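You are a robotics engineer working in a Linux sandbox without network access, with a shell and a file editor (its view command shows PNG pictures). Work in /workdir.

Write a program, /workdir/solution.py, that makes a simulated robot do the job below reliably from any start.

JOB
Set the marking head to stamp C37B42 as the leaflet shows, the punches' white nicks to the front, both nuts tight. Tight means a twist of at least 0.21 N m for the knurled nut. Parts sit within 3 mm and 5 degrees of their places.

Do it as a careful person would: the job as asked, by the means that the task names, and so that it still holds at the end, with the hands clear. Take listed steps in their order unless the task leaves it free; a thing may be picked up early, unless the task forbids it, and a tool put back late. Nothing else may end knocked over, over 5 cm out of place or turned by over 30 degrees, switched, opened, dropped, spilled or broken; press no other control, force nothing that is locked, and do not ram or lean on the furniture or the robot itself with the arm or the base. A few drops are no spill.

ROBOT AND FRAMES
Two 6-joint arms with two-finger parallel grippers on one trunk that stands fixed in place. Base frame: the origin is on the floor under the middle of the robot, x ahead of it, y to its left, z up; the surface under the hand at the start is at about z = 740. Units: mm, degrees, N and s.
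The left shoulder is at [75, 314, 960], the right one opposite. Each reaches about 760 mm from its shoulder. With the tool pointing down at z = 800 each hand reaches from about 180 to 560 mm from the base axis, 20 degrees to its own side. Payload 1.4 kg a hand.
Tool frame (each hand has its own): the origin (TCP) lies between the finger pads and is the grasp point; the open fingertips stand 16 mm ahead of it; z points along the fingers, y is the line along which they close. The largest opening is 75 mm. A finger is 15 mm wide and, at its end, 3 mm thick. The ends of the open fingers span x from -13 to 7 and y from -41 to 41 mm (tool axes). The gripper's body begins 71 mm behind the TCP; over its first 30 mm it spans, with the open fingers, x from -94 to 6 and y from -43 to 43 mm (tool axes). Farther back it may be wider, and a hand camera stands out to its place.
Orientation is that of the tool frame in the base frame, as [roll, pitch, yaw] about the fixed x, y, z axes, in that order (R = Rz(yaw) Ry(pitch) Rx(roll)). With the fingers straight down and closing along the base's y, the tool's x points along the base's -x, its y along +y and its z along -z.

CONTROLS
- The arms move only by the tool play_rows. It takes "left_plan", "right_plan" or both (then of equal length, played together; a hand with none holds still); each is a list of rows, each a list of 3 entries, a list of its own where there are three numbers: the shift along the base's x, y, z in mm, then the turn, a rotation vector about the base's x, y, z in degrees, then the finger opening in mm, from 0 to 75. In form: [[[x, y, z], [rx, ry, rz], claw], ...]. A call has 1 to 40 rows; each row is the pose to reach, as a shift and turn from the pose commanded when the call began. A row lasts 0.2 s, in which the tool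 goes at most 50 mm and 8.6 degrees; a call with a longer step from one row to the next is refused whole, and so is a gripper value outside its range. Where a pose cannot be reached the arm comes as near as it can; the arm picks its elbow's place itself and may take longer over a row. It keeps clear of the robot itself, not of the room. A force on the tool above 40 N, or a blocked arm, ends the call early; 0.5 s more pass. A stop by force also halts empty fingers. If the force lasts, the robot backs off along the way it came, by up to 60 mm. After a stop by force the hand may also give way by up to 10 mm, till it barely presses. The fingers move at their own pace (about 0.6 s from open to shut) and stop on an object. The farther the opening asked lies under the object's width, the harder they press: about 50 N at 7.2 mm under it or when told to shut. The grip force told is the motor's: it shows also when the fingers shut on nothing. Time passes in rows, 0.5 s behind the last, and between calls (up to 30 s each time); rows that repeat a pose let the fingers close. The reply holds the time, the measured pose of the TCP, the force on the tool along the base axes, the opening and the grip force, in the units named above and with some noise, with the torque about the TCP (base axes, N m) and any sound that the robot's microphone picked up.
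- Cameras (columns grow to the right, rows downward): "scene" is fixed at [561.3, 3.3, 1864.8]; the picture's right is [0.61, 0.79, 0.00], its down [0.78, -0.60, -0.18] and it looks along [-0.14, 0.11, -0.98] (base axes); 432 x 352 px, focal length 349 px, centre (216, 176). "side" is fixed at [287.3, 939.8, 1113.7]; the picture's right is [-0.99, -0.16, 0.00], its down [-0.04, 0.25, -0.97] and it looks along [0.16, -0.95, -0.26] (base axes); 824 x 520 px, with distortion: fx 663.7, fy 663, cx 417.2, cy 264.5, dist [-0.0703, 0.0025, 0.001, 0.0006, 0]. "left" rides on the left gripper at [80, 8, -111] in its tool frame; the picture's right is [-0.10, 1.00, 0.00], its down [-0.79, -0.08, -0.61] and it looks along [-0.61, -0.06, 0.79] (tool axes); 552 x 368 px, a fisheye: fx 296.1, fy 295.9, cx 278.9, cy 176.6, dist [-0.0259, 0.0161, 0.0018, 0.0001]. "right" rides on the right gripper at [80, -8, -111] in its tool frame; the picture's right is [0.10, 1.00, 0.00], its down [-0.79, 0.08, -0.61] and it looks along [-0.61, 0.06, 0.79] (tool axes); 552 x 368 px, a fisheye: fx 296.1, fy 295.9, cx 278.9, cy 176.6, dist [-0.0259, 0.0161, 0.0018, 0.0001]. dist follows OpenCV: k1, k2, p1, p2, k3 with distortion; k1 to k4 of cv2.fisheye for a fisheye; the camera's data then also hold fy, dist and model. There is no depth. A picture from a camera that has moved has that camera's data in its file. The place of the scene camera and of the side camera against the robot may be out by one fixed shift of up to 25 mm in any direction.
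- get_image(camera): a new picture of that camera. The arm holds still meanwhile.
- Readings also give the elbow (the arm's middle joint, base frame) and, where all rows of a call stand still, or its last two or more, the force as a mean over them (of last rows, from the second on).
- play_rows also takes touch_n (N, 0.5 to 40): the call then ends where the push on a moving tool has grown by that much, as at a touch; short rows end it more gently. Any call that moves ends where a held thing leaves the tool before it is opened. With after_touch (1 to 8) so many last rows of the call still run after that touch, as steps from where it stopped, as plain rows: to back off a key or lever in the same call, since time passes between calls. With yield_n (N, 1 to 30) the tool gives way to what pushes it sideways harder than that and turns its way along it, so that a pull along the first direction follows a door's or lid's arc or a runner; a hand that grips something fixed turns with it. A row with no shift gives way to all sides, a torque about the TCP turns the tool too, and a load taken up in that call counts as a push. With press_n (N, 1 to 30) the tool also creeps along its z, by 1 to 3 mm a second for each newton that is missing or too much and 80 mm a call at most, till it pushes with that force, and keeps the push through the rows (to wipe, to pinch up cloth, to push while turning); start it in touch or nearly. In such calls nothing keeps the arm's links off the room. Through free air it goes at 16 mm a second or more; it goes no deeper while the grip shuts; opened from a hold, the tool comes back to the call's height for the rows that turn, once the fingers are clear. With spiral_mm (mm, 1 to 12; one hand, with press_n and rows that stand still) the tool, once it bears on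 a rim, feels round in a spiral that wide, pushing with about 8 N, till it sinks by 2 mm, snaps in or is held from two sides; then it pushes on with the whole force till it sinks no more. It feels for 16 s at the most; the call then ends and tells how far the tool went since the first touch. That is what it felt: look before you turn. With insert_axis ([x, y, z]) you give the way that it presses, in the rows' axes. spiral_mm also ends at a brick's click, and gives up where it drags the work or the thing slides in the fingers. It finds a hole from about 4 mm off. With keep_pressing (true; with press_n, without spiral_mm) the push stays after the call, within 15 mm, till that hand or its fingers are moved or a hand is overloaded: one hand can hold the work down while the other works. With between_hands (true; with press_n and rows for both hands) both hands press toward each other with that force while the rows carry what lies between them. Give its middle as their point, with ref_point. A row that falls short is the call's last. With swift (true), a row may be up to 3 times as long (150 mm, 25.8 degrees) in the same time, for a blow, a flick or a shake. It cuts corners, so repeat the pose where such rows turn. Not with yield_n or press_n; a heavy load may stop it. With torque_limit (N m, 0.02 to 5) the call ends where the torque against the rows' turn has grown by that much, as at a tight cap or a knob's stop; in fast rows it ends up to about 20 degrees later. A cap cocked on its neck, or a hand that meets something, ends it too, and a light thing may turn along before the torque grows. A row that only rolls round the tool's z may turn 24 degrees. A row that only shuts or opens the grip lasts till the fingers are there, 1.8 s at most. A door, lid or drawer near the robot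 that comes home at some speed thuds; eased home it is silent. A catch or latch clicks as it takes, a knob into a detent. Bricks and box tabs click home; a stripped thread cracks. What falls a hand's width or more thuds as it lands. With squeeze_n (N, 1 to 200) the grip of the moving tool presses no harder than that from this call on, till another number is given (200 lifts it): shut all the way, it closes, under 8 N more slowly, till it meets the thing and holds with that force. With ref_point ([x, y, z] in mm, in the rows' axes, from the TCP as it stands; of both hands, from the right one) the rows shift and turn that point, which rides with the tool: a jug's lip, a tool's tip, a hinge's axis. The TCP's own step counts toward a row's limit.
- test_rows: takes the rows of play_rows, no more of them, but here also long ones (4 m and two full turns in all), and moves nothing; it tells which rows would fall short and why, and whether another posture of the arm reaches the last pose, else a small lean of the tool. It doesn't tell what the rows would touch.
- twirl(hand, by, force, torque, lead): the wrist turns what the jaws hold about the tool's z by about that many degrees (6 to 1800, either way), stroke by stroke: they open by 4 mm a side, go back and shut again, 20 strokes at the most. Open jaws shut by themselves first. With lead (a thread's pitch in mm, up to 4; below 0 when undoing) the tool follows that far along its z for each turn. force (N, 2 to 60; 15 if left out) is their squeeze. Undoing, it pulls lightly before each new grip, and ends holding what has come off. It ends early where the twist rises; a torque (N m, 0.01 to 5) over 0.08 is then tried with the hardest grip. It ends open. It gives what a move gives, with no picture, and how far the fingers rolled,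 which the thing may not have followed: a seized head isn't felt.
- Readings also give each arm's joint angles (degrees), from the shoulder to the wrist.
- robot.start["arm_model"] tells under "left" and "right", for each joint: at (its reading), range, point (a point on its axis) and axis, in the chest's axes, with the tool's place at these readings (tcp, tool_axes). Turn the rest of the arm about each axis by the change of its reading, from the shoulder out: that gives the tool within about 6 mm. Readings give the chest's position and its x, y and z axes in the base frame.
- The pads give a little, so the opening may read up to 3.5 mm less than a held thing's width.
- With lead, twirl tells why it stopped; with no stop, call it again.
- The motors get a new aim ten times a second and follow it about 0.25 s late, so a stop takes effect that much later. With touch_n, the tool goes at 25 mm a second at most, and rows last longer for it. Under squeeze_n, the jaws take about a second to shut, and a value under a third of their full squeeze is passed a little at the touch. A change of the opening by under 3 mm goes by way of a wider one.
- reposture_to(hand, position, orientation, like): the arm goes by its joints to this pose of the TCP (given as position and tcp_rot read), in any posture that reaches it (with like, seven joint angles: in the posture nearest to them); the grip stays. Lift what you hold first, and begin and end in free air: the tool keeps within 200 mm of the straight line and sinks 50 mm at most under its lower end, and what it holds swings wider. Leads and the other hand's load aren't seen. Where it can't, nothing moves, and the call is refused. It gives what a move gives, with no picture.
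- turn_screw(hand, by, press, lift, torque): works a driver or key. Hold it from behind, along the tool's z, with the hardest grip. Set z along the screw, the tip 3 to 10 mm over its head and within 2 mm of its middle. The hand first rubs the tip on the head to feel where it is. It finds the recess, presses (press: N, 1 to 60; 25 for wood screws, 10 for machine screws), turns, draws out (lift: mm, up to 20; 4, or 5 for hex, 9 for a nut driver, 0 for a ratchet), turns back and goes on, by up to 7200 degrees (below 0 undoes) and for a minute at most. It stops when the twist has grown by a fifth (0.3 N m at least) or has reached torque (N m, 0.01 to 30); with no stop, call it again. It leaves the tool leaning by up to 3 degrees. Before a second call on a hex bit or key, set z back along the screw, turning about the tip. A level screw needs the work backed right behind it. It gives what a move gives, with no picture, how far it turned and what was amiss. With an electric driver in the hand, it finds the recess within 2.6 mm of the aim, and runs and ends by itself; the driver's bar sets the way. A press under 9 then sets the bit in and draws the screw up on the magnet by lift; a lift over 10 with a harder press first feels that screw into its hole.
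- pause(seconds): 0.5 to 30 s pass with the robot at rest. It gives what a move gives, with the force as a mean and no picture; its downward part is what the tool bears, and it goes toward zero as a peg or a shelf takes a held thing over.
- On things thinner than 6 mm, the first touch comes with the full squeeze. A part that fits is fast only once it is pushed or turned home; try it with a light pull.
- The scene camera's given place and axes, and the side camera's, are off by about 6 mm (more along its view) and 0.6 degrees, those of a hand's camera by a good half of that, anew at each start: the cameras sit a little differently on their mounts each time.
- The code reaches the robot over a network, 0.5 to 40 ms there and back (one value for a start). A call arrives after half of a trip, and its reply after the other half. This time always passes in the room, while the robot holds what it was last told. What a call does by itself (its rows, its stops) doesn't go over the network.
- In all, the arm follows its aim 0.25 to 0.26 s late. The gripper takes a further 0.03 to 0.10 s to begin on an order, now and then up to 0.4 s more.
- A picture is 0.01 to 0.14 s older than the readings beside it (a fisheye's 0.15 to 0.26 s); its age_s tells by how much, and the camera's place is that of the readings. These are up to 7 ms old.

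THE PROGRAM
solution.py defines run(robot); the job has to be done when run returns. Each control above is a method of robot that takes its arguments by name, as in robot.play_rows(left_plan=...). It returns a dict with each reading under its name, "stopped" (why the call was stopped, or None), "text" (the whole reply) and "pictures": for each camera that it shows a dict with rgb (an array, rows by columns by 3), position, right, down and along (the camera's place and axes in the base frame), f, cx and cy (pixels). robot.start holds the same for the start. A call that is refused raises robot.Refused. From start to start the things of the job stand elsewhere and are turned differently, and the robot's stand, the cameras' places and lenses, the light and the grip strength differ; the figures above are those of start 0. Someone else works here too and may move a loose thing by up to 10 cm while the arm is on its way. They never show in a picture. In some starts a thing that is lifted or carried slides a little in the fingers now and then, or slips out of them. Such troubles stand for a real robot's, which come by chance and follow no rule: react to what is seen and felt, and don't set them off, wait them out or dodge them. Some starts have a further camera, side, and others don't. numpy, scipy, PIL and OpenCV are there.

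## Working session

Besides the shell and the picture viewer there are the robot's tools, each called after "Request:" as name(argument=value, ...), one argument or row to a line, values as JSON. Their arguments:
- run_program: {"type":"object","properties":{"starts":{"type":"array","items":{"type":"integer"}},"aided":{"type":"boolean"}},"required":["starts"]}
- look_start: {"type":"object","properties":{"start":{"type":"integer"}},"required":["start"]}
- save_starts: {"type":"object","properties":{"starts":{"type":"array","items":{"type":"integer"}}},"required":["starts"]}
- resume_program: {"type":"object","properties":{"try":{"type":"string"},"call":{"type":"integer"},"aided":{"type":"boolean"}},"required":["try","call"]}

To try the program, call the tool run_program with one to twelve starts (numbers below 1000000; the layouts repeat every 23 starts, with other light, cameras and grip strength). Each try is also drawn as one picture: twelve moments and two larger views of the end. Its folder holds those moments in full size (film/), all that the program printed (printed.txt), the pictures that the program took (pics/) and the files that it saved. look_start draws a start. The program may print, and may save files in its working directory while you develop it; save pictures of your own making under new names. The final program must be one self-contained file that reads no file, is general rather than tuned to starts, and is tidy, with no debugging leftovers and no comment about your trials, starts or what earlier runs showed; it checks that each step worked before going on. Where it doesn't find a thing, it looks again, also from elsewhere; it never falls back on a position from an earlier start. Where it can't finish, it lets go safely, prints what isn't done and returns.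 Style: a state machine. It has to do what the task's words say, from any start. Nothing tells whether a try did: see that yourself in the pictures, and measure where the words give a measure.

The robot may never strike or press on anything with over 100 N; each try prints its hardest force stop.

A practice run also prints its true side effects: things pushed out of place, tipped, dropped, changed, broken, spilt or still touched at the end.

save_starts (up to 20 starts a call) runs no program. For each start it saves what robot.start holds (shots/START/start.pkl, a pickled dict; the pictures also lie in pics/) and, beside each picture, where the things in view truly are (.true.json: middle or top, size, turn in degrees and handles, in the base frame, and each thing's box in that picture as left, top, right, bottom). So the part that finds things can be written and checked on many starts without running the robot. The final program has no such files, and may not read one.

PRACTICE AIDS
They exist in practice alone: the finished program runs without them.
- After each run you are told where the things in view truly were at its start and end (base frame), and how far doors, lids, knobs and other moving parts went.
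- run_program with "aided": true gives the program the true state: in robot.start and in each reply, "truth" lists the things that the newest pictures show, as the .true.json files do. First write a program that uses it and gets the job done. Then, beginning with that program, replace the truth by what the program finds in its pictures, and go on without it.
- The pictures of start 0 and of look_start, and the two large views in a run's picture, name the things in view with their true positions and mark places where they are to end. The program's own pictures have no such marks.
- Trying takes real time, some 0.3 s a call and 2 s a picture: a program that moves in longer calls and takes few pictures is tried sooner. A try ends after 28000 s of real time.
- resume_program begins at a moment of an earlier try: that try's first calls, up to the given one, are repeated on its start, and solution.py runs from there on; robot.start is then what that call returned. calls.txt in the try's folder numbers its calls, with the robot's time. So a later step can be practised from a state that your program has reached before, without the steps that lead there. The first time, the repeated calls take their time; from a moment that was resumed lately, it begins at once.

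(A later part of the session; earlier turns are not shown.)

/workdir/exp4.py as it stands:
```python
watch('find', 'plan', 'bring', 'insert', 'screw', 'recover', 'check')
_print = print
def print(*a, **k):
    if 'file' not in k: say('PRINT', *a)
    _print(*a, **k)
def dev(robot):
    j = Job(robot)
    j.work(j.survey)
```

```bash
cd /workdir && ls && wc -l src/*.py devtail.py exp4.py && cat src/f_job.py
```

```text
arm1.py
ba0.py
ba1.pkl
ba1.py
ba2.pkl
ba2.py
base.py
cal1.py
cam.py
dev1.py
devtail.py
ed.py
exp1.py
exp2.py
exp3.py
exp4.py
exp_common.py
fing.py
g.pkl
geo.py
kin.py
kin0.py
lib.py
mk.sh
mont.py
off.py
pics
plot.py
runs
scene.pkl
scene_test.py
shape.py
shots
show.py
solution.py
src
start0
t.py
tab.py
vw.py
zoom.py
  176 src/a_geom.py
  260 src/b_vision.py
  218 src/c_parts.py
  248 src/d_arm.py
  281 src/e_cell.py
  382 src/f_job.py
   67 devtail.py
    8 exp4.py
 1640 total
# ------------------------------------------------------------------ the job

LEANS = np.arange(0, 66, 3.0)
ANY_YAW = turn(2, np.arange(0, 360, 10))
THREAD_PITCH = 1.25
THREAD_LENGTH = 7.6
STARTING_TURN = 60  # degrees that start a nut on its thread
TIGHTENING = 0.42  # N m; twice what the job asks for
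TWIST_PER_DEGREE = 0.025  # how fast the twist grows once a nut bears on the plate
PATIENCE = 8  # setbacks allowed in one step


class Handling:
    """How a kind of part is gripped and fitted. entry and release are heights over its seat."""

    def __init__(self, heels, width, opening, weight, height, entry, release, twins):
        self.grasps = np.vstack([grasp(heel, 0, LEANS) for heel in heels])
        self.merits = np.concatenate([-0.025 * np.abs(LEANS - 15) - 0.7 * rank for rank in range(len(heels))])
        self.width, self.opening, self.weight, self.height = width, opening, weight, height
        self.entry, self.release = entry, release
        self.twins = twins  # the turns that leave the part as it is


HANDLING = {
    'punch': Handling([(0, 0, 28)], 16, 32, 1.1, PUNCH_HEIGHT, POCKET_DEPTH, 11, turn(2, [0])),
    'sleeve': Handling([(0, 0, 4)], 22, 40, 0.2, SLEEVE_HEIGHT, STUD_HEIGHT, 3, ANY_YAW),
    'plate': Handling([(78.4, 0, -2.5), (78.4, 0, 1.8)], 39.2, 58, 4.3, PLATE_HEIGHT,
                      STUD_HEIGHT - SLEEVE_HEIGHT, 10, turn(2, [0, 180])),
    'nut': Handling([(0, 0, 3.5)], 29, 48, 0.8, NUT_HEIGHT,
                    STUD_HEIGHT - SLEEVE_HEIGHT - PLATE_HEIGHT, THREAD_LENGTH, ANY_YAW)}
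STEPS = ([(f'punch {sign}', pocket @ shift(0, 0, -POCKET_DEPTH)) for sign, pocket in zip(CODE, POCKETS)]
         + [('sleeve', stud) for stud in STUDS] + [('plate', shift(0, 0, HEAD_TOP + SLEEVE_HEIGHT))]
         + [('nut', stud @ shift(0, 0, SLEEVE_HEIGHT + PLATE_HEIGHT)) for stud in STUDS])


class Job(Cell):
    """The state machine. Each state is a method that returns the next one; a Trouble leads to recover."""

    def __init__(self, robot):
        super().__init__(robot)
        self.steps, self.setbacks = list(STEPS), 0
        self.part = self.how = self.seat = None  # the step in hand
        self.grasp = self.goal = self.direct = None  # its plan; the goal lies in the head's frame

    def work(self, state):
        while state:
            try:
                state = state()
            except (Trouble, self.robot.Refused) as trouble:
                print(f'Setback: {trouble}.')
                self.setbacks += 1
                state = self.recover if self.setbacks <= PATIENCE else self.give_up

    # ---- getting to know the bench

    def survey(self):
        """Finds the things roughly, then sights the head with both hands."""
        self.things, self.sightings, self.head, self.scene_shift = [], [], None, np.zeros(3)
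        for arm in self.arms:
            if arm.mount is None:
                arm.picture()
        for view in self.overviews():
            for kind in ('leaflet', 'head', 'block', 'plate', 'sleeve', 'nut'):
                if not self.all(kind):
                    self.things += [Thing(kind, pose) for pose in spot(view, kind, self.solids())[:2]]
            if self.all('head'):
                break
        else:
            raise Trouble('the marking head is not in sight')
        self.things += [Thing('rest', plate.pose @ shift(0, 0, -REST_HEIGHT), on=plate) for plate in self.all('plate')]
        self.head = self.all('head')[0]
        rough = place_of(self.head.pose)
        for arm in self.arms[::-1]:
            self.meet_head(arm)
        self.scene_shift = (place_of(self.head.pose) - rough) * [1, 1, 0]
        for thing in self.things:
            if thing is not self.head:
                thing.pose = shift(self.scene_shift) @ thing.pose
        return self.read_punches

    def read_punches(self):
        """Reads the labels in the type block from the front, from more places till they are beyond doubt."""
        block = self.seek('block')
        self.things = [thing for thing in self.things if thing.kind != 'punch']
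        punches = [Thing('punch', block.pose @ place, on=block) for place in BLOCK_PLACES]
        self.things += punches
        scores = np.zeros((len(punches), len(SIGNS)))
        for arm, tool in self.reading_places(block):
            self.reach(arm, tool, WIDE_OPEN)
            view = arm.picture()
            if not self.locate(arm, view, block, 20):
                raise Trouble('the type block is not where it was')
            scores += [sign_scores(view, punch.pose, self.solids(punch)) for punch in punches]
            signs = linear_sum_assignment(-scores)[1]
            own = scores[:, signs].diagonal()
            swaps = own[:, None] + own - scores[:, signs] - scores[:, signs].T + np.eye(len(signs))
            say('read', ''.join(SIGNS[k] for k in signs), own.min(), swaps.min())  # DEV
            if own.min() > 0.5 and swaps.min() > 0.15:
                for punch, sign in zip(punches, signs):
                    punch.name = f'punch {SIGNS[sign]}'
                return self.find
        raise Trouble('the punches cannot be read')

    # ---- fetching a part

    def find(self):
        if not self.steps:
            return self.finish
        name, self.seat = self.steps[0]
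        self.part = self.seek(name)
        self.how = HANDLING[self.part.kind]
        return self.plan

    def merits(self, poses, gap, rise, solids):
        """How well each arm can use each grasp on the part at each pose; indexed by pose, arm and grasp."""
        tools, merits = poses[:, None] @ self.how.grasps, []
        for arm in self.arms:
            ease = self.ease(arm, tools, gap, rise, solids)
            merits.append(np.where(ease > 0, ease - 0.002 * np.abs(solve_joints(arm.hand, tools)[0][..., 5]), -np.inf))
        return np.stack(merits, 1)

    def plan(self):
        """Chooses arm, grasp and the part's turn at both ends; failing that, a stop on the bench between."""
        part, how = self.part, self.how
        sources, goals = part.pose @ how.twins, self.seat @ how.twins
        sunk = shift(0, 0, max(TABLE - part.pose[2, 3], 0))
        here = self.merits(sunk @ sources, how.opening, 50, self.solids(part))
        beside = self.all('punch') if part.kind in ('punch', 'plate') else []
        there = self.merits(self.head.pose @ goals @ shift(0, 0, how.release), how.width + 8,
                            how.entry - how.release + 25, self.solids(part, *beside))
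        if part.kind == 'nut':
            there = np.min([np.roll(there, k, axis=0) for k in range(STARTING_TURN // 10 + 1)], axis=0)
        self.direct = np.isfinite(here.max(0) + there.max(0)).any()
        if not self.direct:
            goals = inverse(self.head.pose) @ self.free_place(part) @ ANY_YAW
            there = self.merits(self.head.pose @ goals, how.opening, 40, self.solids(part))
        total = here.max(0) + there.max(0) + how.merits
        if not np.isfinite(total.max()):
            raise Trouble(f'neither arm can take the {part.name}')
        which, best = np.unravel_index(total.argmax(), total.shape)
        self.arm, self.grasp = self.arms[which], how.grasps[best]
        part.pose, self.goal = sources[here[:, which, best].argmax()], goals[there[:, which, best].argmax()]
        say('plan', part.name, self.arm.hand, self.direct, 'lean', LEANS[best % len(LEANS)], best // len(LEANS), 'merit', here.max(0)[which, best], there.max(0)[which, best], place_of(part.pose), round(yaw_of(part.pose) + 90), round(yaw_of(self.goal)))  # DEV
        return self.take

    def holding(self):
        return abs(self.arm.gap - self.how.width + 1) < 3

    def take(self):
        """Closes in on the part, looking on the way, grips it and lifts it."""
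        arm, part, how = self.arm, self.part, self.how
        self.reach(arm, shift(0, 0, 38) @ part.pose @ self.grasp, how.opening)
        if not self.locate(arm, arm.picture(), part, 18):
            raise Trouble(f'the {part.name} is not where it was')
        arm.settle(shift(0, 0, 24) @ part.pose @ self.grasp, 2.5, 6)
        for _ in range(3):
            arm.settle(part.pose @ self.grasp, 1.5, 1.5, tries=4)
            if not self.locate(arm, arm.picture(), part, 5):
                raise Trouble(f'the {part.name} is not between the fingers')
            grip = inverse(arm.tool()) @ part.pose
            error = between(inverse(self.grasp), grip)
            if norm(error[:3]) < 3:
                break
        arm.set_fingers(0)
        say('take', FITS[-1][4:6], place_of(part.pose), 'error', error, 'gap', arm.gap)  # DEV
        if not self.holding():
            part.seen = False
            raise Trouble(f'the fingers missed the {part.name}')
        arm.hold(part, nudged(inverse(self.grasp), error * [1, 0, 1, 0, 1, 0]), how.weight, how.height / 2)
        self.lift_off(part)
        arm.glide(shift(0, 0, 50) @ part.pose @ self.grasp, 5)
        return self.bring

    # ---- fitting it

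    def over(self, x, y, z, yaw=0.0):
        """The tool's pose(s) with the held part so far from its goal."""
        return self.head.pose @ self.goal @ shift(x, y, z) @ turn(2, yaw) @ inverse(self.arm.grip)

    def astray(self):
        """The held part's pose in its goal's frame."""
        return inverse(self.head.pose @ self.goal) @ self.arm.part()

    def height(self):
        """How high the held part stands over its goal; for the plate, at the higher of its holes."""
        ends = lattice([-82, 82] if self.part.kind == 'plate' else [0], [0], [0])
        return apply(self.astray(), ends)[:, 2].max()

    def look_in_hand(self):
        """Sights the head, and how the part lies in the fingers."""
        arm, model = self.arm, MODELS[self.part.kind]
        view = arm.picture()
        if not self.holding():
            raise Trouble(f'the {self.part.name} slipped from the fingers')
        self.sight_head(arm, view)
        s = FITS[-1][4:6]  # DEV
        fit = view.fit(model, arm.part(), FIRM, self.solids(), (4, 3, 2))
        if not fit.good(0.6, 0) or norm(between(arm.part(), fit.pose)[:3]) > 1.2:
            say('SLID?', fit.share, between(arm.part(), fit.pose))  # DEV
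            slides = lattice(span(12, 1.5), [0], span(12, 1.5), [0], span(15, 5), [0]).reshape(-1, 3)
            nudges = (slides @ arm.tool()[:3, :3].T).reshape(-1, 6)
            slid = view.search(model, arm.part(), nudges, LOOSE, self.solids())
            fit = slid if slid.share > fit.share + 0.1 else fit
        say('look', s, 'part', fit.share, fit.count, six_of(inverse(arm.part()) @ fit.pose), 'rel', six_of(self.astray()))  # DEV
        if fit.good(0.55, 15):
            arm.grip = inverse(arm.tool()) @ fit.pose

    def bring(self):
        self.reach(self.arm, self.over(0, 0, self.how.entry * self.direct + 25))
        self.look_in_hand()
        return self.insert if self.direct else self.lay_down

    def lay_down(self):
        self.arm.press(self.over(0, 0, np.full(5, -2.0)), 1.0, self.arm.weight_at)
        self.part.pose = self.head.pose @ self.goal
        self.let_go(self.how.opening)
        return self.find

    def insert(self):
        """Bears lightly on the entry, in ever wider circles, till the part goes in."""
        arm, how = self.arm, self.how
        for radius in (2, 3, 3, 4, 5, 6):
            arm.settle(self.over(0, 0, how.entry + 8))
            self.look_in_hand()
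            if self.feel(0, 1.3) or self.feel(radius, 1.8):
                if self.part.kind != 'nut':
                    arm.glide(self.over(*place_of(self.astray())[:2], how.release), 2.5, 1.2)
                elif not self.start_thread():
                    continue
                return self.release
            self.look_in_hand()
            self.rest_on_entry()
        raise Trouble(f'the {self.part.name} does not go in')

    def feel(self, radius, force):
        share = np.linspace(0, 1, 24 if radius else 7)
        way = radius * np.sin(np.pi * share) * np.exp(5j * np.pi * share)
        self.arm.press(self.over(way.real, way.imag, self.how.entry - 2), force, place_of(self.arm.grip))
        say('feel', radius, six_of(self.astray()), 'depth', self.how.entry - self.height())  # DEV
        return self.how.entry - self.height() > (0.6 if self.part.kind == 'nut' else 3)

    def rest_on_entry(self):
        """The camera tells the part's distance least well; the height at which it rests corrects that."""
        arm = self.arm
        ray = unit(place_of(arm.grip) - place_of(arm.mount))
        slope = arm.tool()[2, :3] @ ray
        arm.grip = shift(ray * np.clip(self.how.entry - self.height(), -3, 3) * slope / (slope ** 2 + 0.15)) @ arm.grip

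    def start_thread(self):
        """Turns the nut on a little, and tries with a light pull whether the thread has taken."""
        arm, (x, y, z) = self.arm, place_of(self.astray())
        arm.press(self.over(x, y, z, np.linspace(0, -STARTING_TURN, 14)), 2.0, place_of(arm.grip))
        z = self.height()
        arm.press(self.over(x, y, np.full(5, z + 2), -STARTING_TURN), -1.5, place_of(arm.grip))
        say('pull', z, self.height())  # DEV
        return self.height() < z + 3

    def let_go(self, opening):
        arm = self.arm
        arm.hold(None)
        arm.set_fingers(opening)
        arm.glide(shift(0, 0, 30) @ arm.tool_at(arm.aim), 4)

    def release(self):
        self.part.seat = self.seat
        self.move_head(self.head.pose)
        self.let_go(self.how.width + (4 if self.part.kind == 'punch' else 10))
        return self.check

    def stands(self, arm):
        """How high the fitted part stands over its seat, as a new picture shows; None if it is not there."""
        part, view = self.part, arm.picture()
        if not self.sight_head(arm, view):
            return None
        nudges = lattice([0], [0], np.arange(0, self.how.entry + 2, 1.0), [0], [0], [0])
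        fit = view.search(MODELS[part.kind], self.head.pose @ self.seat, nudges, SEATED, self.solids(part))
        height = (inverse(self.head.pose @ self.seat) @ fit.pose)[2, 3]
        say('stands', part.name, fit.share, fit.count, height)  # DEV
        return height if fit.good(0.55, 10) else None

    def check(self):
        """Sees whether the part is home, if need be from other sides."""
        height = self.stands(self.arm)
        for arm, tool in itertools.islice(self.viewpoints(place_of(self.part.pose), 30), 3):
            if height is not None:
                break
            self.reach(arm, tool, WIDE_OPEN)
            height = self.stands(arm)
        if height is None:
            self.part.seat = None
            raise Trouble(f'the {self.part.name} is not in its place')
        if self.part.kind == 'nut':
            return self.screw
        if abs(height) > 2:
            raise Trouble(f'the {self.part.name} is not down')
        return self.tick_off

    def tick_off(self):
        self.steps.pop(0)
        self.part, self.setbacks = None, 0
        return self.find

    # ---- running a nut down

    def best_stroke(self):
        """The arm and grasp that turn the nut farthest in one stroke, with the first and last yaw."""
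        yaws, options = span(150, 5), []
        poses = self.head.pose @ self.seat @ turn(2, yaws)
        for arm in self.arms:
            easy = self.ease(arm, poses[:, None] @ self.how.grasps, self.how.opening, 35, self.solids(self.part)) > 0.4
            for k, lean in enumerate(LEANS):
                bounds = np.flatnonzero(np.diff(np.r_[0, easy[:, k], 0])).reshape(-1, 2)
                options += [(yaws[end - 1] - yaws[first] - 2 * lean, arm, self.how.grasps[k], yaws[end - 1], yaws[first])
                            for first, end in bounds if end - first > 6]
        if not options:
            raise Trouble('neither arm can turn the nut')
        return max(options, key=lambda option: option[0])[1:]

    def screw(self):
        """Turns the nut stroke by stroke; the last turn goes in small steps, till the twist is there."""
        self.arm, self.grasp, first, last = self.best_stroke()
        arm, opening = self.arm, self.how.opening
        say('screw', arm.hand, lean_of(self.grasp @ TOOL_DOWN), first, last)  # DEV

        def at(yaw, height):
            return self.head.pose @ self.seat @ shift(0, 0, max(height, 0)) @ turn(2, yaw) @ self.grasp

        def swing(start, end, height):
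            return arm.joints_for(at(np.linspace(start, end, int(abs(end - start) / 7) + 2)[1:], height))

        self.reach(arm, at(first, 35), opening)
        for _ in range(int(4000 / (first - last))):
            height = self.stands(arm)
            if height is None:
                raise Trouble('the nut is not seen on its stud')
            arm.settle(at(first, height), 2.0, 2.5)
            arm.set_fingers(0)
            if not self.holding():
                raise Trouble('the fingers missed the nut')
            yaw, twist = first, 0.0
            loose_till = first - (height - 1.2) / THREAD_PITCH * 360
            while yaw > last and twist < TIGHTENING:
                onward = max(min(loose_till, yaw - 2 - (TIGHTENING - twist) / TWIST_PER_DEGREE), last)
                arm.play(swing(yaw, onward, height))
                yaw, twist = onward, arm.twist()
                if twist > .1: say('twist', yaw, twist, TAP.last[arm.hand + '_wrist_torque'][2], arm.gap)  # DEV
            if twist >= TIGHTENING and height < 2:
                self.let_go(opening)
                return self.tick_off
            arm.set_fingers(opening)
            arm.play(swing(yaw, first, height + 1), 1.0)
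        raise Trouble('the nut does not come tight')

    # ---- setbacks and the end

    def recover(self):
        """Backs the hand out, and takes the step up where it now stands."""
        arm = self.arm
        if arm.held and not self.holding():
            arm.held.pose = lying(arm.held.kind, *place_of(arm.part())[:2], yaw_of(arm.part()))
            arm.hold(None)
        for each in self.arms:
            self.back_out(each)
        if not self.all('punch') or any(punch.name == 'punch' for punch in self.all('punch')):
            return self.read_punches if self.scene_shift.any() else self.survey
        if arm.held:
            return self.bring
        return self.check if self.part and self.part.seat is not None else self.find

    def finish(self):
        for arm in self.arms:
            self.park(arm)
        print(f'The head is set to {CODE}, and both nuts are tight.')

    def give_up(self):
        print('Not done: ' + ', '.join(name for name, _ in self.steps) + '.')


def run(robot):
    job = Job(robot)
    job.work(job.survey)
```

```bash
cd /workdir && cat src/e_cell.py
```

```text
# -------------------------------------------------------------- the work cell

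RAISING = np.array([0, -1, 0.35, 0, 0, 0])  # joint motion that lifts the hand
PARKED = np.array([-45.0, 0, 102, 76, 90, -45])
LOOSE = (6, 6, 6, 2, 2, 2)
CLOSE = (2.5, 2.5, 2, 0.4, 0.4, 0.5)
LEVEL = (6, 6, 4, 0.7, 0.7, 3)
SEATED = (0.3, 0.3, 3, 1, 1, 1)
FIRM = (0.15, 0.15, 0.15, 0.2, 0.2, 0.2)


class Thing:
    def __init__(self, kind, pose, on=None):
        self.kind, self.pose, self.name = kind, pose, kind
        self.on = on  # the thing that it goes with: a punch's block, the rest's plate
        self.seat = None  # its pose in the head's frame, once it is fitted
        self.seen = False  # by a hand camera, where it lies now

    def solids(self):
        return solids_of(self.kind, self.pose)


class Cell:
    """The two arms, and what is known of the things on the bench."""

    def __init__(self, robot):
        self.robot = robot
        self.arms = [Arm(robot, hand) for hand in SIDE]
        self.things = []
        self.head = None
        self.sightings = []
        self.scene_shift = np.zeros(3)  # what the overhead camera's given place is out by

    def all(self, kind):
        return [thing for thing in self.things if thing.kind == kind]

    def solids(self, *but):
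        but += tuple(arm.held for arm in self.arms)
        return [solid for thing in self.things if thing not in but for solid in thing.solids()]

    def move_head(self, pose):
        self.head.pose = pose
        for thing in self.things:
            if thing.seat is not None:
                thing.pose = pose @ thing.seat

    def lift_off(self, part):
        part.on, part.seen = None, False
        for thing in self.things:
            if thing.on is part:
                thing.on = None

    def free_place(self, part):
        """A pose on the bench that both arms reach, clear of other things."""
        places = lattice(np.arange(320, 430, 10), span(200, 10), [TABLE + 10])
        free = np.min([solid.distance(places) for solid in self.solids(part)], axis=0)
        best = places[(3 * np.minimum(free, 80) - norm(places[:, :2] - [360, 0])).argmax()]
        return shift(*best[:2], self.head.pose[2, 3])

    # ---- moving about

    def ease(self, arm, tools, gap, rise, solids):
        """How well an arm can work at tool poses and rise from them: 1 at best, below 0 not at all."""
        ease = np.minimum((np.minimum(arm.room(tools), arm.room(shift(0, 0, rise) @ tools) + 1) - 4) / 12, 1)
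        points = hand_points(gap)
        scale = 1 + 0.015 * np.maximum(norm((points - FINGER_HEEL) * [1, 0, 1]) - 15, 0)
        for height in (0, rise / 2):
            chosen = ease > 0
            if chosen.any():
                free = clearance(shift(0, 0, height) @ tools[chosen], points, solids, scale)
                ease[chosen] = np.minimum(ease[chosen], (free - 1) / 2.5)
        return ease

    def body(self, arm, gap):
        """Points on the hand and on what it holds."""
        points = [hand_points(gap)]
        if arm.held:
            for solid in solids_of(arm.held.kind, arm.grip):
                points.append(apply(solid.pose, lattice(*(np.linspace(-h, h, int(h / 5) + 2) for h in solid.half))))
        return np.vstack(points)

    def route(self, arm, goal, opening):
        """Joint waypoints to the goal, lifted as far as is needed to pass everything."""
        body, solids = np.vstack([self.body(arm, arm.gap), hand_points(opening)]), self.solids()
        ends = arm.tool_at(np.array([arm.aim, goal]))
        at_ends = clearance(ends, body, solids)
        for up, down in sorted(itertools.product((0, 5, 10, 17), repeat=2), key=sum):
            path = [arm.aim, arm.aim + up * RAISING, goal + down * RAISING, goal]
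            tools = arm.tool_at(np.vstack([np.linspace(a, b, int(np.abs(b - a).max() / 2.5) + 2)
                                           for a, b in zip(path, path[1:])]))
            gone = norm(place_of(tools)[:, None] - place_of(ends))
            if (clearance(tools, body, solids) >= np.minimum((at_ends - 2 + 0.25 * gone).min(1), 28)).all():
                return path
        raise Trouble(f'no free way for the {arm.hand} hand')

    def travel(self, arm, goal, opening=None):
        """Takes an arm to joint angles; the other arm makes room first."""
        if goal is not PARKED:
            self.park(next(other for other in self.arms if other is not arm))
        arm.carry(self.route(arm, goal, arm.gap if opening is None else opening), opening)
        if norm(arm.miss()) > 30:
            raise Trouble(f'the {arm.hand} hand is held back')
        arm.take_command()

    def back_out(self, arm):
        """Frees empty fingers and lifts a hand that is down among the things."""
        if clearance(arm.tool(), self.body(arm, arm.gap), self.solids()) < 15:
            arm.aim = arm.q
            if not arm.held:
                arm.set_fingers(max(arm.opening, min(arm.gap + 6, WIDE_OPEN)))
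            above = shift(0, 0, 35) @ arm.tool()
            arm.glide(above if arm.room(above) > 2 else arm.tool_at(arm.q + 5 * RAISING), 4)

    def park(self, arm):
        if np.abs(arm.aim - PARKED).max() > 0.5:
            self.travel(arm, PARKED, None if arm.held else WIDE_OPEN)

    def reach(self, arm, tool, opening=None):
        self.travel(arm, arm.joints_for(tool), opening)
        arm.settle(tool, 4.0, 6.0, tries=2)

    def viewpoints(self, point, margin, arms=None):
        """Arms and tool poses that show a point beyond the fingertips, from a few different sides."""
        yaw, lean, far = lattice(span(70, 10), np.arange(0, 56, 5), (190, 220, 260, 320)).T
        aimed = [80, 0, -111] + far[:, None] * unit(np.array([-0.34, 0, 0.94]))
        tools = shift(point) @ turn(2, yaw) @ turn(1, -lean) @ TOOL_DOWN @ shift(-aimed)
        cost = lean + 0.15 * np.abs(yaw) + 0.15 * far
        options = sorted(((cost[i], i, arm) for arm in arms or self.arms for i in np.flatnonzero(arm.room(tools) > 6)),
                         key=lambda option: option[:2])
        body, used = hand_points(WIDE_OPEN), []
        for _, i, arm in options:
            if (all(abs(yaw[i] - other) >= 30 for other in used)
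                    and clearance(tools[i], body, self.solids()) > margin):
                used.append(yaw[i])
                yield arm, tools[i]

    def reading_places(self, block):
        """Arms and tool poses that show the fronts of the punches in the block."""
        for x in (0, 40, -40, 20, -20):
            tools = block.pose @ grasp((x, -26, 72), 0, np.arange(20, 50, 2.0))
            for tool, arm in itertools.product(tools, self.arms):
                if arm.room(tool) > 6 and clearance(tool, hand_points(WIDE_OPEN), self.solids()) > 15:
                    yield arm, tool
                    break

    # ---- finding things

    def overviews(self):
        """Views of the whole bench: from overhead, then from the hands, piece by piece."""
        for arm in self.arms:
            self.park(arm)
        view = View(self.robot.get_image(camera='scene')['pictures']['scene'])
        view.pose = shift(self.scene_shift) @ view.pose
        yield view
        for arm, heading, (upper, elbow, wrist) in itertools.product(self.arms, (35, 0), ((0, 95, 75), (20, 70, 70))):
            self.travel(arm, np.array([heading, upper, elbow, wrist, 90.0, 0]), WIDE_OPEN)
            yield arm.picture()

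    def seek(self, name):
        """A loose thing of that name, seen from near by: where it is thought to be, or else anywhere."""
        known = [thing for thing in self.things if thing.name == name and thing.seat is None]
        for thing in known:
            mark = thing.on or thing
            if mark.seen or self.confirm(mark):
                return thing
        kind = name.split()[0]
        thing = known[0] if known else Thing(kind, None)
        mark = thing.on or thing
        self.things = [other for other in self.things if other not in known[1:]]
        for view in self.overviews():
            for pose in spot(view, mark.kind, self.solids(mark, *self.riders(mark))):
                if thing not in self.things:
                    self.things.append(thing)
                self.move(mark, pose)
                if self.confirm(mark):
                    return thing
        raise Trouble(f'the {name} is not in sight')

    def confirm(self, thing):
        for arm, tool in itertools.islice(self.viewpoints(place_of(thing.pose) + 10 * EZ, 30), 2):
            self.reach(arm, tool, WIDE_OPEN)
            view = arm.picture()
            if self.locate(arm, view, thing, 30):
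                for other in list(self.things):
                    loose = other.kind in ('block', 'plate', 'sleeve', 'nut') and other.seat is None
                    if loose and not other.seen and norm(place_of(other.pose) - place_of(thing.pose)) < 170:
                        self.locate(arm, view, other, 15)
                return True
        return False

    def riders(self, thing):
        return [other for other in self.things if other.on is thing]

    def move(self, thing, pose):
        for rider in self.riders(thing):
            rider.pose = pose @ inverse(thing.pose) @ rider.pose
        thing.pose = pose

    def locate(self, arm, view, thing, unsure):
        """Finds a loose thing in a hand's view, near where it is thought to be."""
        if thing.on:
            return self.locate(arm, view, thing.on, unsure)
        model, ring = MODELS[thing.kind], thing.kind in ('sleeve', 'nut')
        others = self.solids(thing, *self.riders(thing))
        nudges = lattice(span(unsure, 2.5), span(unsure, 2.5), [0], [0], [0], [0] if ring else span(unsure / 5, 2))
        fit = view.search(model, thing.pose, nudges, LEVEL, others)
        for rider in self.riders(thing):
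            others += solids_of(rider.kind, fit.pose @ inverse(thing.pose) @ rider.pose)
        fit = view.fit(model, fit.pose, LEVEL, others)
        thing.seen = fit.good(0.55 if ring else 0.7, 40)
        say('locate', thing.name, unsure, fit.share, fit.count, between(thing.pose, fit.pose))  # DEV
        if thing.seen:
            if thing.kind == 'block':
                fit.pose = self.learn(arm, view, fit, TABLE, False)
            self.move(thing, upright(fit.pose))
        return thing.seen

    # ---- sighting the head, and calibrating

    def meet_head(self, arm):
        """Sights the head from two sides with an arm that is not calibrated yet."""
        sighted = 0
        for _, tool in self.viewpoints(place_of(self.head.pose) + 50 * EZ, 40, [arm]):
            self.reach(arm, tool)
            sighted += self.sight_head(arm, arm.picture(), 12 if sighted else 45)
            say('head', sighted, FITS[-1][4:6], six_of(self.head.pose))  # DEV
            if sighted == 2:
                return
        if not sighted:
            raise Trouble(f'the {arm.hand} camera does not show the head')

    def head_model(self, eye):
        return head_model(eye, sum(punch.seat is not None for punch in self.all('punch')))

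    def screens(self, arm, *but):
        """What may hide an edge from an arm's camera."""
        held = solids_of(arm.held.kind, arm.part()) if arm.held and arm.held not in but else []
        return self.solids(*but) + held

    def sight_head(self, arm, view, unsure=6.0):
        """Finds the head in a view and learns from it; False if it is not seen."""
        solids = self.screens(arm, self.head)
        fit = view.fit(self.head_model, self.head.pose, CLOSE, solids) if unsure < 10 else Fit(None)
        if not fit.good(0.75, 40):
            nudges = lattice(span(unsure + 4, 4), span(unsure + 4, 4), span(min(unsure, 12), 6), [0], [0], span(4, 4))
            fit = view.search(self.head_model, self.head.pose, nudges, LOOSE, solids, blur=3, tries=6)
            fit = view.fit(self.head_model, fit.pose, LOOSE, solids)
        if not fit.good(0.6, 40) or lean_of(fit.pose) > 12:
            return False
        self.move_head(self.learn(arm, view, fit, TABLE, True))
        return True

    def learn(self, arm, view, fit, height, is_head):
        """Refines the joint offsets with a sighting of a level thing; gives its pose as now reckoned."""
        seen = inverse(view.pose) @ fit.pose
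        doubt = np.array([0.6, 0.6, 0.6, 0.12, 0.12, 0.12] if is_head else [1e5, 1e5, 0.6, 0.15, 0.15, 1e5])
        weight = np.linalg.inv(np.linalg.inv(fit.information + 1e-4 * np.eye(6)) + np.diag(doubt ** 2))
        self.sightings.append((arm, arm.q + arm.bending(arm.q) - arm.offsets,
                               arm.mount @ seen @ shift(0, 0, TABLE - height), np.linalg.cholesky(weight).T))
        self.calibrate()
        view.pose = arm.tool() @ arm.mount
        return view.pose @ seen

    def calibrate(self):
        """Least squares for both arms' joint offsets: the head stands still, and the bench is level."""
        def misfits(x):
            head = shift(x[12], x[13], TABLE + x[14]) @ turn(2, x[15])
            parts = [x[:12] / np.tile([0.5, 0.8, 0.8, 2.5, 2.5, 2.5], 2), x[14:15] / 4]
            for arm, offsets in zip(self.arms, (x[:6], x[6:12])):
                own = [sighting[1:] for sighting in self.sightings if sighting[0] is arm]
                if own:
                    q, seen, weight = map(np.array, zip(*own))
                    misfit = np.einsum('nij,nj->ni', weight, between(head, forward(arm.hand, q + offsets) @ seen))
                    parts.append((misfit / (1 + (norm(misfit)[:, None] / 6) ** 2) ** 0.25).ravel())
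            return np.concatenate(parts)

        x = np.r_[self.arms[0].offsets, self.arms[1].offsets, place_of(self.head.pose)[:2], 0, yaw_of(self.head.pose)]
        x = least_squares(misfits, x, max_nfev=25, ftol=1e-4).x
        self.arms[0].offsets, self.arms[1].offsets = x[:6], x[6:12]
```

```bash
cd /workdir && cat src/d_arm.py devtail.py exp4.py mk.sh ed.py
```

```text
# ---------------------------------------------------------------- the hands

WIDE_OPEN = 75.0
FINGER_HEEL = np.array([6, 0, 16.5])  # the fingertip's corner on the camera's side
# The fingers' outlines as the hand camera sees them, from the root over the tip; y counts from the pad.
FINGER_OUTLINES = np.array([
    [[3.1, 25.5, -63.4], [5.6, 23.7, -49.5], [5.9, 7.7, -11.4], [5.6, 2.9, 16.3],
     [4.4, 0.3, 17.2], [-8.8, -0.2, 13.3], [-55.3, 2.4, -39.8]],
    [[5.6, 25.4, -58.9], [5.9, 25.1, -53.3], [5.8, 7.6, -11.3], [5.5, 2.8, 16.5],
     [4.4, 0.2, 17.0], [-7.9, -0.3, 14.5], [-54.9, 2.2, -40.1]]])


def finger_outlines(hand, gap):
    for outline, s in zip(FINGER_OUTLINES, (SIDE[hand], -SIDE[hand])):
        yield s, (outline + gap / 2 * EY) * [1, s, 1]


def finger_edges(hand, gap):
    side = SIDE[hand]
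    parts = [line((7.8, side * (gap / 2 - 31), -64.3), (7.8, side * (gap / 2 - 14), -64.3), 10, -EZ, DARK)]
    for s, corners in finger_outlines(hand, gap):
        inward = (-s * EY, -s * EY, -s * EY, -EZ, s * EY, s * EY)
        parts += [line(*piece, DARK) for piece in zip(corners, corners[1:], (3, 14, 12, 2, 4, 16), inward)]
    return joined(parts)


def hand_points(gap):
    """Points on the fingers, the gripper's body, the wrist and the camera, in the tool's frame."""
    points = []
    for z in (16.5, 13, 9, 4, -2, -10, -20, -30, -40, -50, -60, -70):
        front = np.interp(z, (-60, -42, 16.5), (-94, -57, -8))
        thick = np.interp(z, (-50, -11.4, 16.5), (25, 7.7, 3))
        across = np.array([-gap / 2 - thick, -gap / 2, gap / 2, gap / 2 + thick])
        points.append(lattice(np.linspace(front, 6, 5), across, [z]))
    points.append(lattice(np.linspace(-94, 6, 6), span(43, 21.5), [-72, -100]))
    points.append(lattice([-100, -44, -8], [-40, 0, 40], [-140, -190]))
    points.append(lattice(np.linspace(0, 70, 8), [-12, 0, 12], [-112]))
    points.append(apply(shift(88, 0, -120) @ turn(1, -37), lattice(span(13, 13), span(26, 8.7), span(13, 13))))
    return np.vstack(points)


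def grasp(heel, yaw, lean):
    """The tool's pose in a part's frame: leaning back about the closing line, its lowest point as high as heel."""
    behind = -7.5 * np.cos(np.radians(1.5 * np.asarray(lean)))
    return shift(heel) @ turn(2, 90 + np.asarray(yaw)) @ shift(behind, 0, 0) @ turn(1, -lean) @ TOOL_DOWN @ shift(-FINGER_HEEL)


def clearance(tools, points, solids, scale=1.0):
    """For each tool pose, the least distance of its points from the bench and the solids, each in its scale."""
    placed = apply(tools, points)
    least = ((placed[..., 2] - TABLE) / scale).min(-1)
    middles = apply(tools, np.array([[0, 0, -80.0]]))
    for solid in solids:
        if solid.distance(middles).min() < 260:
            least = np.minimum(least, (solid.distance(placed) / scale).min(-1))
    return least


# ----------------------------------------------------------------- the arms

STIFFNESS = np.radians([80, 80, 80, 10, 10, 10])  # N m per degree between command and reading
FLEX = np.array([0.09, 0.05, 0.09, 0.4, 0.4, 0.4])  # degrees per N m between reading and link
STICTION = np.array([0.3, 0.8, -0.6, 0.45, 0.5, 0.4])  # degrees of command that friction swallows
LINK_MASSES = ((1, 1.2, (0, 0, 130)), (2, 0.85, (120, 0, 50)), (3, 0.45, (50, 0, -55)),
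               (4, 0.35, (0, 0, 0)), (6, 0.7, (-40, 0, -95)))
SETTLING = (2.2, 1.8, 1.4, 1.1, 0.8, 0.5, 0.0)


class Trouble(Exception):
    """A step went wrong."""


class Arm:
    """One soft arm. Its commands carry a small tremor that keeps the joints from sticking."""

    def __init__(self, robot, hand):
        self.robot, self.hand = robot, hand
        self.offsets = np.zeros(6)  # link angles less readings, found with the camera
        self.lead = np.zeros(6)  # commands less readings at rest
        self.mount = None  # the camera in the tool's frame
        self.held, self.grip = None, None  # the held thing, and its pose in the tool's frame
        self.weight, self.weight_at = 0.0, np.zeros(3)
        self.opening = WIDE_OPEN
        self.read(robot.start)
        self.command, self.command_known = self.reading, False
        self.aim, self.effort = self.q, np.zeros(6)

    def read(self, reply):
        """Takes the readings; the tool's pose refines the coarser joint angles."""
        hand = self.hand
        self.gap = reply[f'{hand}_finger_gap']
        self.reading = shift(reply[f'{hand}_position'])
        self.reading[:3, :3] = Rotation.from_euler('xyz', reply[f'{hand}_tcp_rot'], degrees=True).as_matrix()
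        q = np.delete(reply[f'{hand}_joint angles'], 2)
        tool, (points, axes) = forward(hand, q), joint_axes(hand, q)
        slopes = np.hstack([0.4 * np.radians(np.cross(axes, place_of(tool) - points)), axes, np.eye(6)]).T
        misfit = np.r_[between(tool, self.reading) * [0.4, 0.4, 0.4, 1, 1, 1], np.zeros(6)]
        self.q = q + np.linalg.lstsq(slopes, misfit, rcond=None)[0]

    def torques(self, q, force, at):
        """Joint torques of a force at a point given in the tool's frame."""
        points, axes = joint_axes(self.hand, q)
        levers = np.cross(axes, apply(forward(self.hand, q), np.array([at], float)) - points) / 1000
        return (levers * np.asarray(force)[..., None, :]).sum(-1)

    def bending(self, q):
        """How far the links stand from the readings."""
        frames, (points, axes) = links(self.hand, q), joint_axes(self.hand, q)
        torque = self.torques(q, -self.weight * EZ, self.weight_at)
        for link, mass, centre in LINK_MASSES:
            levers = np.cross(axes, apply(frames[link], np.array([centre], float)) - points) / 1000
            torque[..., :link + 1] -= 9.81 * mass * levers[..., :link + 1, 2]
        return self.offsets + FLEX * torque

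    def tool_at(self, q):
        return forward(self.hand, q + self.bending(q))

    def tool(self):
        return self.tool_at(self.q)

    def part(self):
        return self.tool() @ self.grip

    def joints_for(self, tools):
        q = solve_joints(self.hand, tools)[0]
        return q - self.bending(q - self.offsets)

    def room(self, tools):
        """Degrees left to the nearest joint limit or to a straight elbow."""
        q, spare = solve_joints(self.hand, tools)
        q = q - self.offsets
        return np.minimum(np.minimum(q - JOINT_LOW, JOINT_HIGH - q).min(-1), (q[..., 2] - 19) / 2.5 + np.minimum(spare, 0))

    def take_command(self):
        """Makes the commanded pose known, by naming it outright. Needs free air."""
        if not self.command_known:
            pose = forward(self.hand, self.aim + self.lead + self.effort)
            angles = Rotation.from_matrix(pose[:3, :3]).as_euler('xyz', degrees=True)
            self.read(self.robot.reposture_to(hand=self.hand, position=place_of(pose).tolist(), orientation=angles.tolist(),
                                              like=np.insert(self.q, 2, 0).tolist()))
            self.command, self.command_known = pose, True

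    def play(self, path, tremor=0.0, torque=0.0, opening=None):
        """Follows joint angles, a row each, bearing the load and exerting the joint torques."""
        path = np.asarray(path)
        efforts = (self.torques(path, self.weight * EZ, self.weight_at) + torque) / STIFFNESS
        swing = (np.asarray(tremor) * (-1.0) ** np.arange(len(path), 0, -1))[:, None] * STICTION
        poses = forward(self.hand, np.clip(path + self.lead + efforts - swing, JOINT_LOW + 1, JOINT_HIGH - 1))
        openings = np.broadcast_to(self.opening if opening is None else opening, len(path))
        self.aim, self.effort, self.opening = path[-1], efforts[-1], float(openings[-1])
        for first in range(0, len(poses), 40):
            piece = poses[first:first + 40]
            rows = [[step[:3].tolist(), step[3:].tolist(), float(gap)]
                    for step, gap in zip(between(self.command, piece), openings[first:])]
            reply = self.robot.play_rows(**{f'{self.hand}_plan': rows})
            self.read(reply)
            self.command = piece[-1]
            if reply['stopped'] or 'out of reach' in reply['text']:
                self.command, self.command_known = self.reading, False
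                self.aim, self.effort = self.q, np.zeros(6)
                raise Trouble(f"the {self.hand} arm stopped: {reply['stopped'] or 'out of reach'}")

    def line_to(self, tool, step):
        """Joint angles along the straight way from the present aim to a tool pose."""
        if self.room(tool) < 1.5:
            raise Trouble(f'the {self.hand} arm cannot reach')
        start = self.tool_at(self.aim)
        way = between(start, tool)
        count = int(max(norm(way[:3]) / step, norm(way[3:]) / min(step, 5.0)) + 1)
        return self.joints_for(nudged(start, np.arange(1, count + 1)[:, None] / count * way))

    def glide(self, tool, step=6.0, tremor=1.0):
        """Goes straight to a tool pose and comes to rest there."""
        path = self.line_to(tool, step)
        self.play(np.vstack([path] + [path[-1]] * 4), tremor * np.r_[np.ones(len(path)), 1.2, 0.9, 0.6, 0])

    def miss(self):
        """The way from the aim to the tool's place."""
        return place_of(self.tool()) - place_of(self.tool_at(self.aim))

    def twist(self):
        """The torque against a clockwise turn about the vertical, from how far the soft wrist lags."""
        lag = between(self.tool_at(self.aim + self.lead), self.tool())[5]
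        return max(STIFFNESS[5] * (lag - 1.4 * STICTION[5]), 0.0)

    def settle(self, tool, across=1.2, upward=3.0, tries=3):
        """Goes straight to a tool pose in free air, and tries again till the tool is that near to it."""
        for _ in range(tries):
            path = self.line_to(tool, 8.0)[:-1]
            self.play(np.vstack([path] + [self.joints_for(tool)] * len(SETTLING)), np.r_[np.ones(len(path)), SETTLING])
            self.lead = 0.9 * self.lead + 0.25 * np.clip(self.aim - self.q, -1, 1)
            if norm(self.miss()[:2]) < across and abs(self.miss()[2]) < upward:
                return

    def press(self, tools, force, at):
        """Goes to the first of the tool poses and follows them, bearing down on a point of the tool's frame."""
        way_in, poses = self.line_to(tools[0], 2.0), self.joints_for(tools)
        path = np.vstack([way_in, poses] + [poses[-1]] * 3)
        share = np.clip((np.arange(len(path)) - len(way_in) + 1) / 4, 0, 1)[:, None]
        self.play(path, np.r_[np.full(len(path) - 3, 1.2), 0.9, 0.6, 0], share * self.torques(path, -force * EZ, at))

    def set_fingers(self, opening):
        self.play([self.aim] * 3, opening=opening)

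    def hold(self, thing, grip=None, weight=0.0, middle=0.0):
        """Notes what the hand now holds, or with None that it is empty."""
        self.held, self.weight, self.lead = thing, weight, np.zeros(6)
        if thing:
            self.grip, self.weight_at = grip, place_of(grip @ shift(0, 0, middle))

    def carry(self, path, opening=None):
        """Follows joint waypoints, starting and stopping gently."""
        fine = np.vstack([np.linspace(a, b, 20) for a, b in zip(path, path[1:])])
        tools = forward(self.hand, fine)
        steps = between(tools[:-1], tools[1:])
        rows = np.r_[0, np.cumsum(np.maximum(norm(steps[:, :3]) / 36, norm(steps[:, 3:]) / 7.5) + 1e-6)]
        share = np.linspace(0, 1, int(1.35 * rows[-1]) + 3)[1:]
        eased = rows[-1] * (share - 0.05 * np.sin(2 * np.pi * share))
        self.play(np.transpose([np.interp(eased, rows, angles) for angles in fine.T]), opening=opening)

    def picture(self):
        """The hand camera's view, without the gripper. Pictures come late, so the arm rests first."""
        self.read(self.robot.pause(seconds=0.5))
        view = View(self.robot.get_image(camera=self.hand)['pictures'][self.hand])
        if self.mount is None:
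            self.find_mount(view)
        view.pose = self.mount
        covered = np.zeros_like(view.free)
        shapes = [np.vstack([corners, [[-94, corners[-1, 1], -62], [6, corners[-1, 1], -66]]])
                  for _, corners in finger_outlines(self.hand, self.gap)]
        for shape in shapes + [lattice([-94, 8], span(60, 15), [-62, -140])]:
            cv2.fillConvexPoly(covered, cv2.convexHull(np.int32(view.project(shape) + 0.5)), 255)
        view.free[cv2.dilate(covered, np.ones((7, 7))) > 0] = 0
        view.pose = self.tool() @ self.mount
        return view

    def find_mount(self, view):
        """Finds how the camera sits on the hand, from the open fingers' outline."""
        view.pose = inverse(self.reading) @ view.pose
        lens = shift(place_of(view.pose))
        edges = finger_edges(self.hand, self.gap).moved(inverse(lens))
        fit = view.search(lambda eye: edges, lens, lattice(span(12, 1.5), span(9, 1.5), span(12, 3), [0], [0], [0]),
                          (4, 4, 4, 0.15, 0.15, 0.15))
        if not fit.good(0.7):
            raise Trouble(f'the {self.hand} camera does not show its fingers')
        self.mount = lens @ inverse(fit.pose) @ view.pose



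# ======================= development only =======================
import pickle, time, os, copy
np.set_printoptions(precision=2, suppress=True, linewidth=200)
class Tap:
    def __init__(s, robot):
        s.r = robot; s.start = robot.start; s.Refused = robot.Refused; s.n = 0; s.log = []; s.t = 0; s.pics = 0; s.truth = None
        os.makedirs('v', exist_ok=True)
    def __reduce__(s): return (str, ('tap',))
    def __getattr__(s, name):
        def call(**k):
            o = getattr(s.r, name)(**k); s.n += 1; s.t = o.get('time', s.t); s.truth = o.get('truth')
            e = dict(o)
            if o.get('pictures'):
                e['pictures'] = {c: {a: b for a, b in p.items() if a != 'rgb'} for c, p in o['pictures'].items()}
                for c, p in o['pictures'].items(): cv2.imwrite(f'v/{s.n}.png', p['rgb'][..., ::-1]); s.pics += 1
            s.log.append((s.n, name, k, e)); s.last = o
            return o
        return call
TAP = None; FITS = []
def _f(x):
    if isinstance(x, (float, np.floating)): return f'{x:.2f}'.rstrip('0').rstrip('.') if abs(x) < 1 else f'{x:.1f}'
    if isinstance(x, (np.ndarray, tuple, list)): return '[' + ' '.join(_f(y) for y in x) + ']'
    return str(x)
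def say(*a): print(f'{TAP.n} {TAP.t:.0f}s', *map(_f, a), file=open('dev.txt', 'a'))
_fit, _search = View.fit, View.search
def _note(view, model, f, solids):
    E = model(view.eye(f.pose)).moved(f.pose); E = E[view.shows(E.points, solids)]
    FITS.append((TAP.n, getattr(model, '__name__', '?'), view.pose.copy(), f.pose, f.share, f.count, np.float32(view.project(E.points))))
def fit2(self, model, pose, spread, solids=(), *a, **k):
    f = _fit(self, model, pose, spread, solids, *a, **k)
    if not getattr(self, 'busy', 0): _note(self, model, f, solids)
    return f
def search2(self, model, pose, nudges, spread, solids=(), *a, **k):
    self.busy = 1; f = _search(self, model, pose, nudges, spread, solids, *a, **k); self.busy = 0; _note(self, model, f, solids); return f
View.fit, View.search = fit2, search2
def run(robot):
    global TAP
    TAP = Tap(robot); t0 = time.time()
    try: dev(TAP)
    except Exception:
        import traceback; say('CRASH', ''.join(traceback.format_exc().splitlines(True)[-12:])); print('CRASH')
    finally:
        pickle.dump((TAP.log, FITS), open('log.pkl', 'wb')); say('real', round(time.time() - t0), 'cpu', round(time.process_time()), 'pics', TAP.pics)
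def start_no():
    import re
    return int(re.findall(r'start(\d+)', os.getcwd())[-1])
def tr(word): return [(t['centre'], t['yaw'], t['tilt']) for t in (TAP.truth or []) if word in t['name']]
class _P(pickle.Pickler):
    def persistent_id(s, o):
        if isinstance(o, Tap): return 'TAP'
        if isinstance(o, type) and globals().get(o.__name__) is o and o.__module__ == __name__: return o.__name__
class _U(pickle.Unpickler):
    def persistent_load(s, k): return globals()[k]
def keep(job, name):
    os.makedirs('st', exist_ok=True); _P(open(f'st/{TAP.n:04d}_{name}.pkl', 'wb')).dump(job)
def restore(path):
    job = _U(open('/workdir/runs/' + path, 'rb')).load(); TAP.n = int(os.path.basename(path)[:4])
    if getattr(job, 'part', None): job.how = HANDLING[job.part.kind]
    return job, getattr(job, os.path.basename(path)[5:-4], None)
def watch(*names):
    for name in names:
        def wrap(f, name=name):
            def g(self): keep(self, name); return f(self)
            g.__name__ = name
            return g
        setattr(Job, name, wrap(getattr(Job, name)))
watch('find', 'plan', 'bring', 'insert', 'screw', 'recover', 'check')
_print = print
def print(*a, **k):
    if 'file' not in k: say('PRINT', *a)
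    _print(*a, **k)
def dev(robot):
    j = Job(robot)
    j.work(j.survey)
cd /workdir; cat src/*.py devtail.py ${1:-exp4.py} > solution.py; python -c "import solution"
def sub(f,a,b):
    f={'a':'src/a_geom.py','b':'src/b_vision.py','c':'src/c_parts.py','d':'src/d_arm.py','e':'src/e_cell.py','f':'src/f_job.py'}.get(f,f)
    s=open(f).read(); assert s.count(a)==1,(f,s.count(a),a); open(f,'w').write(s.replace(a,b))
```

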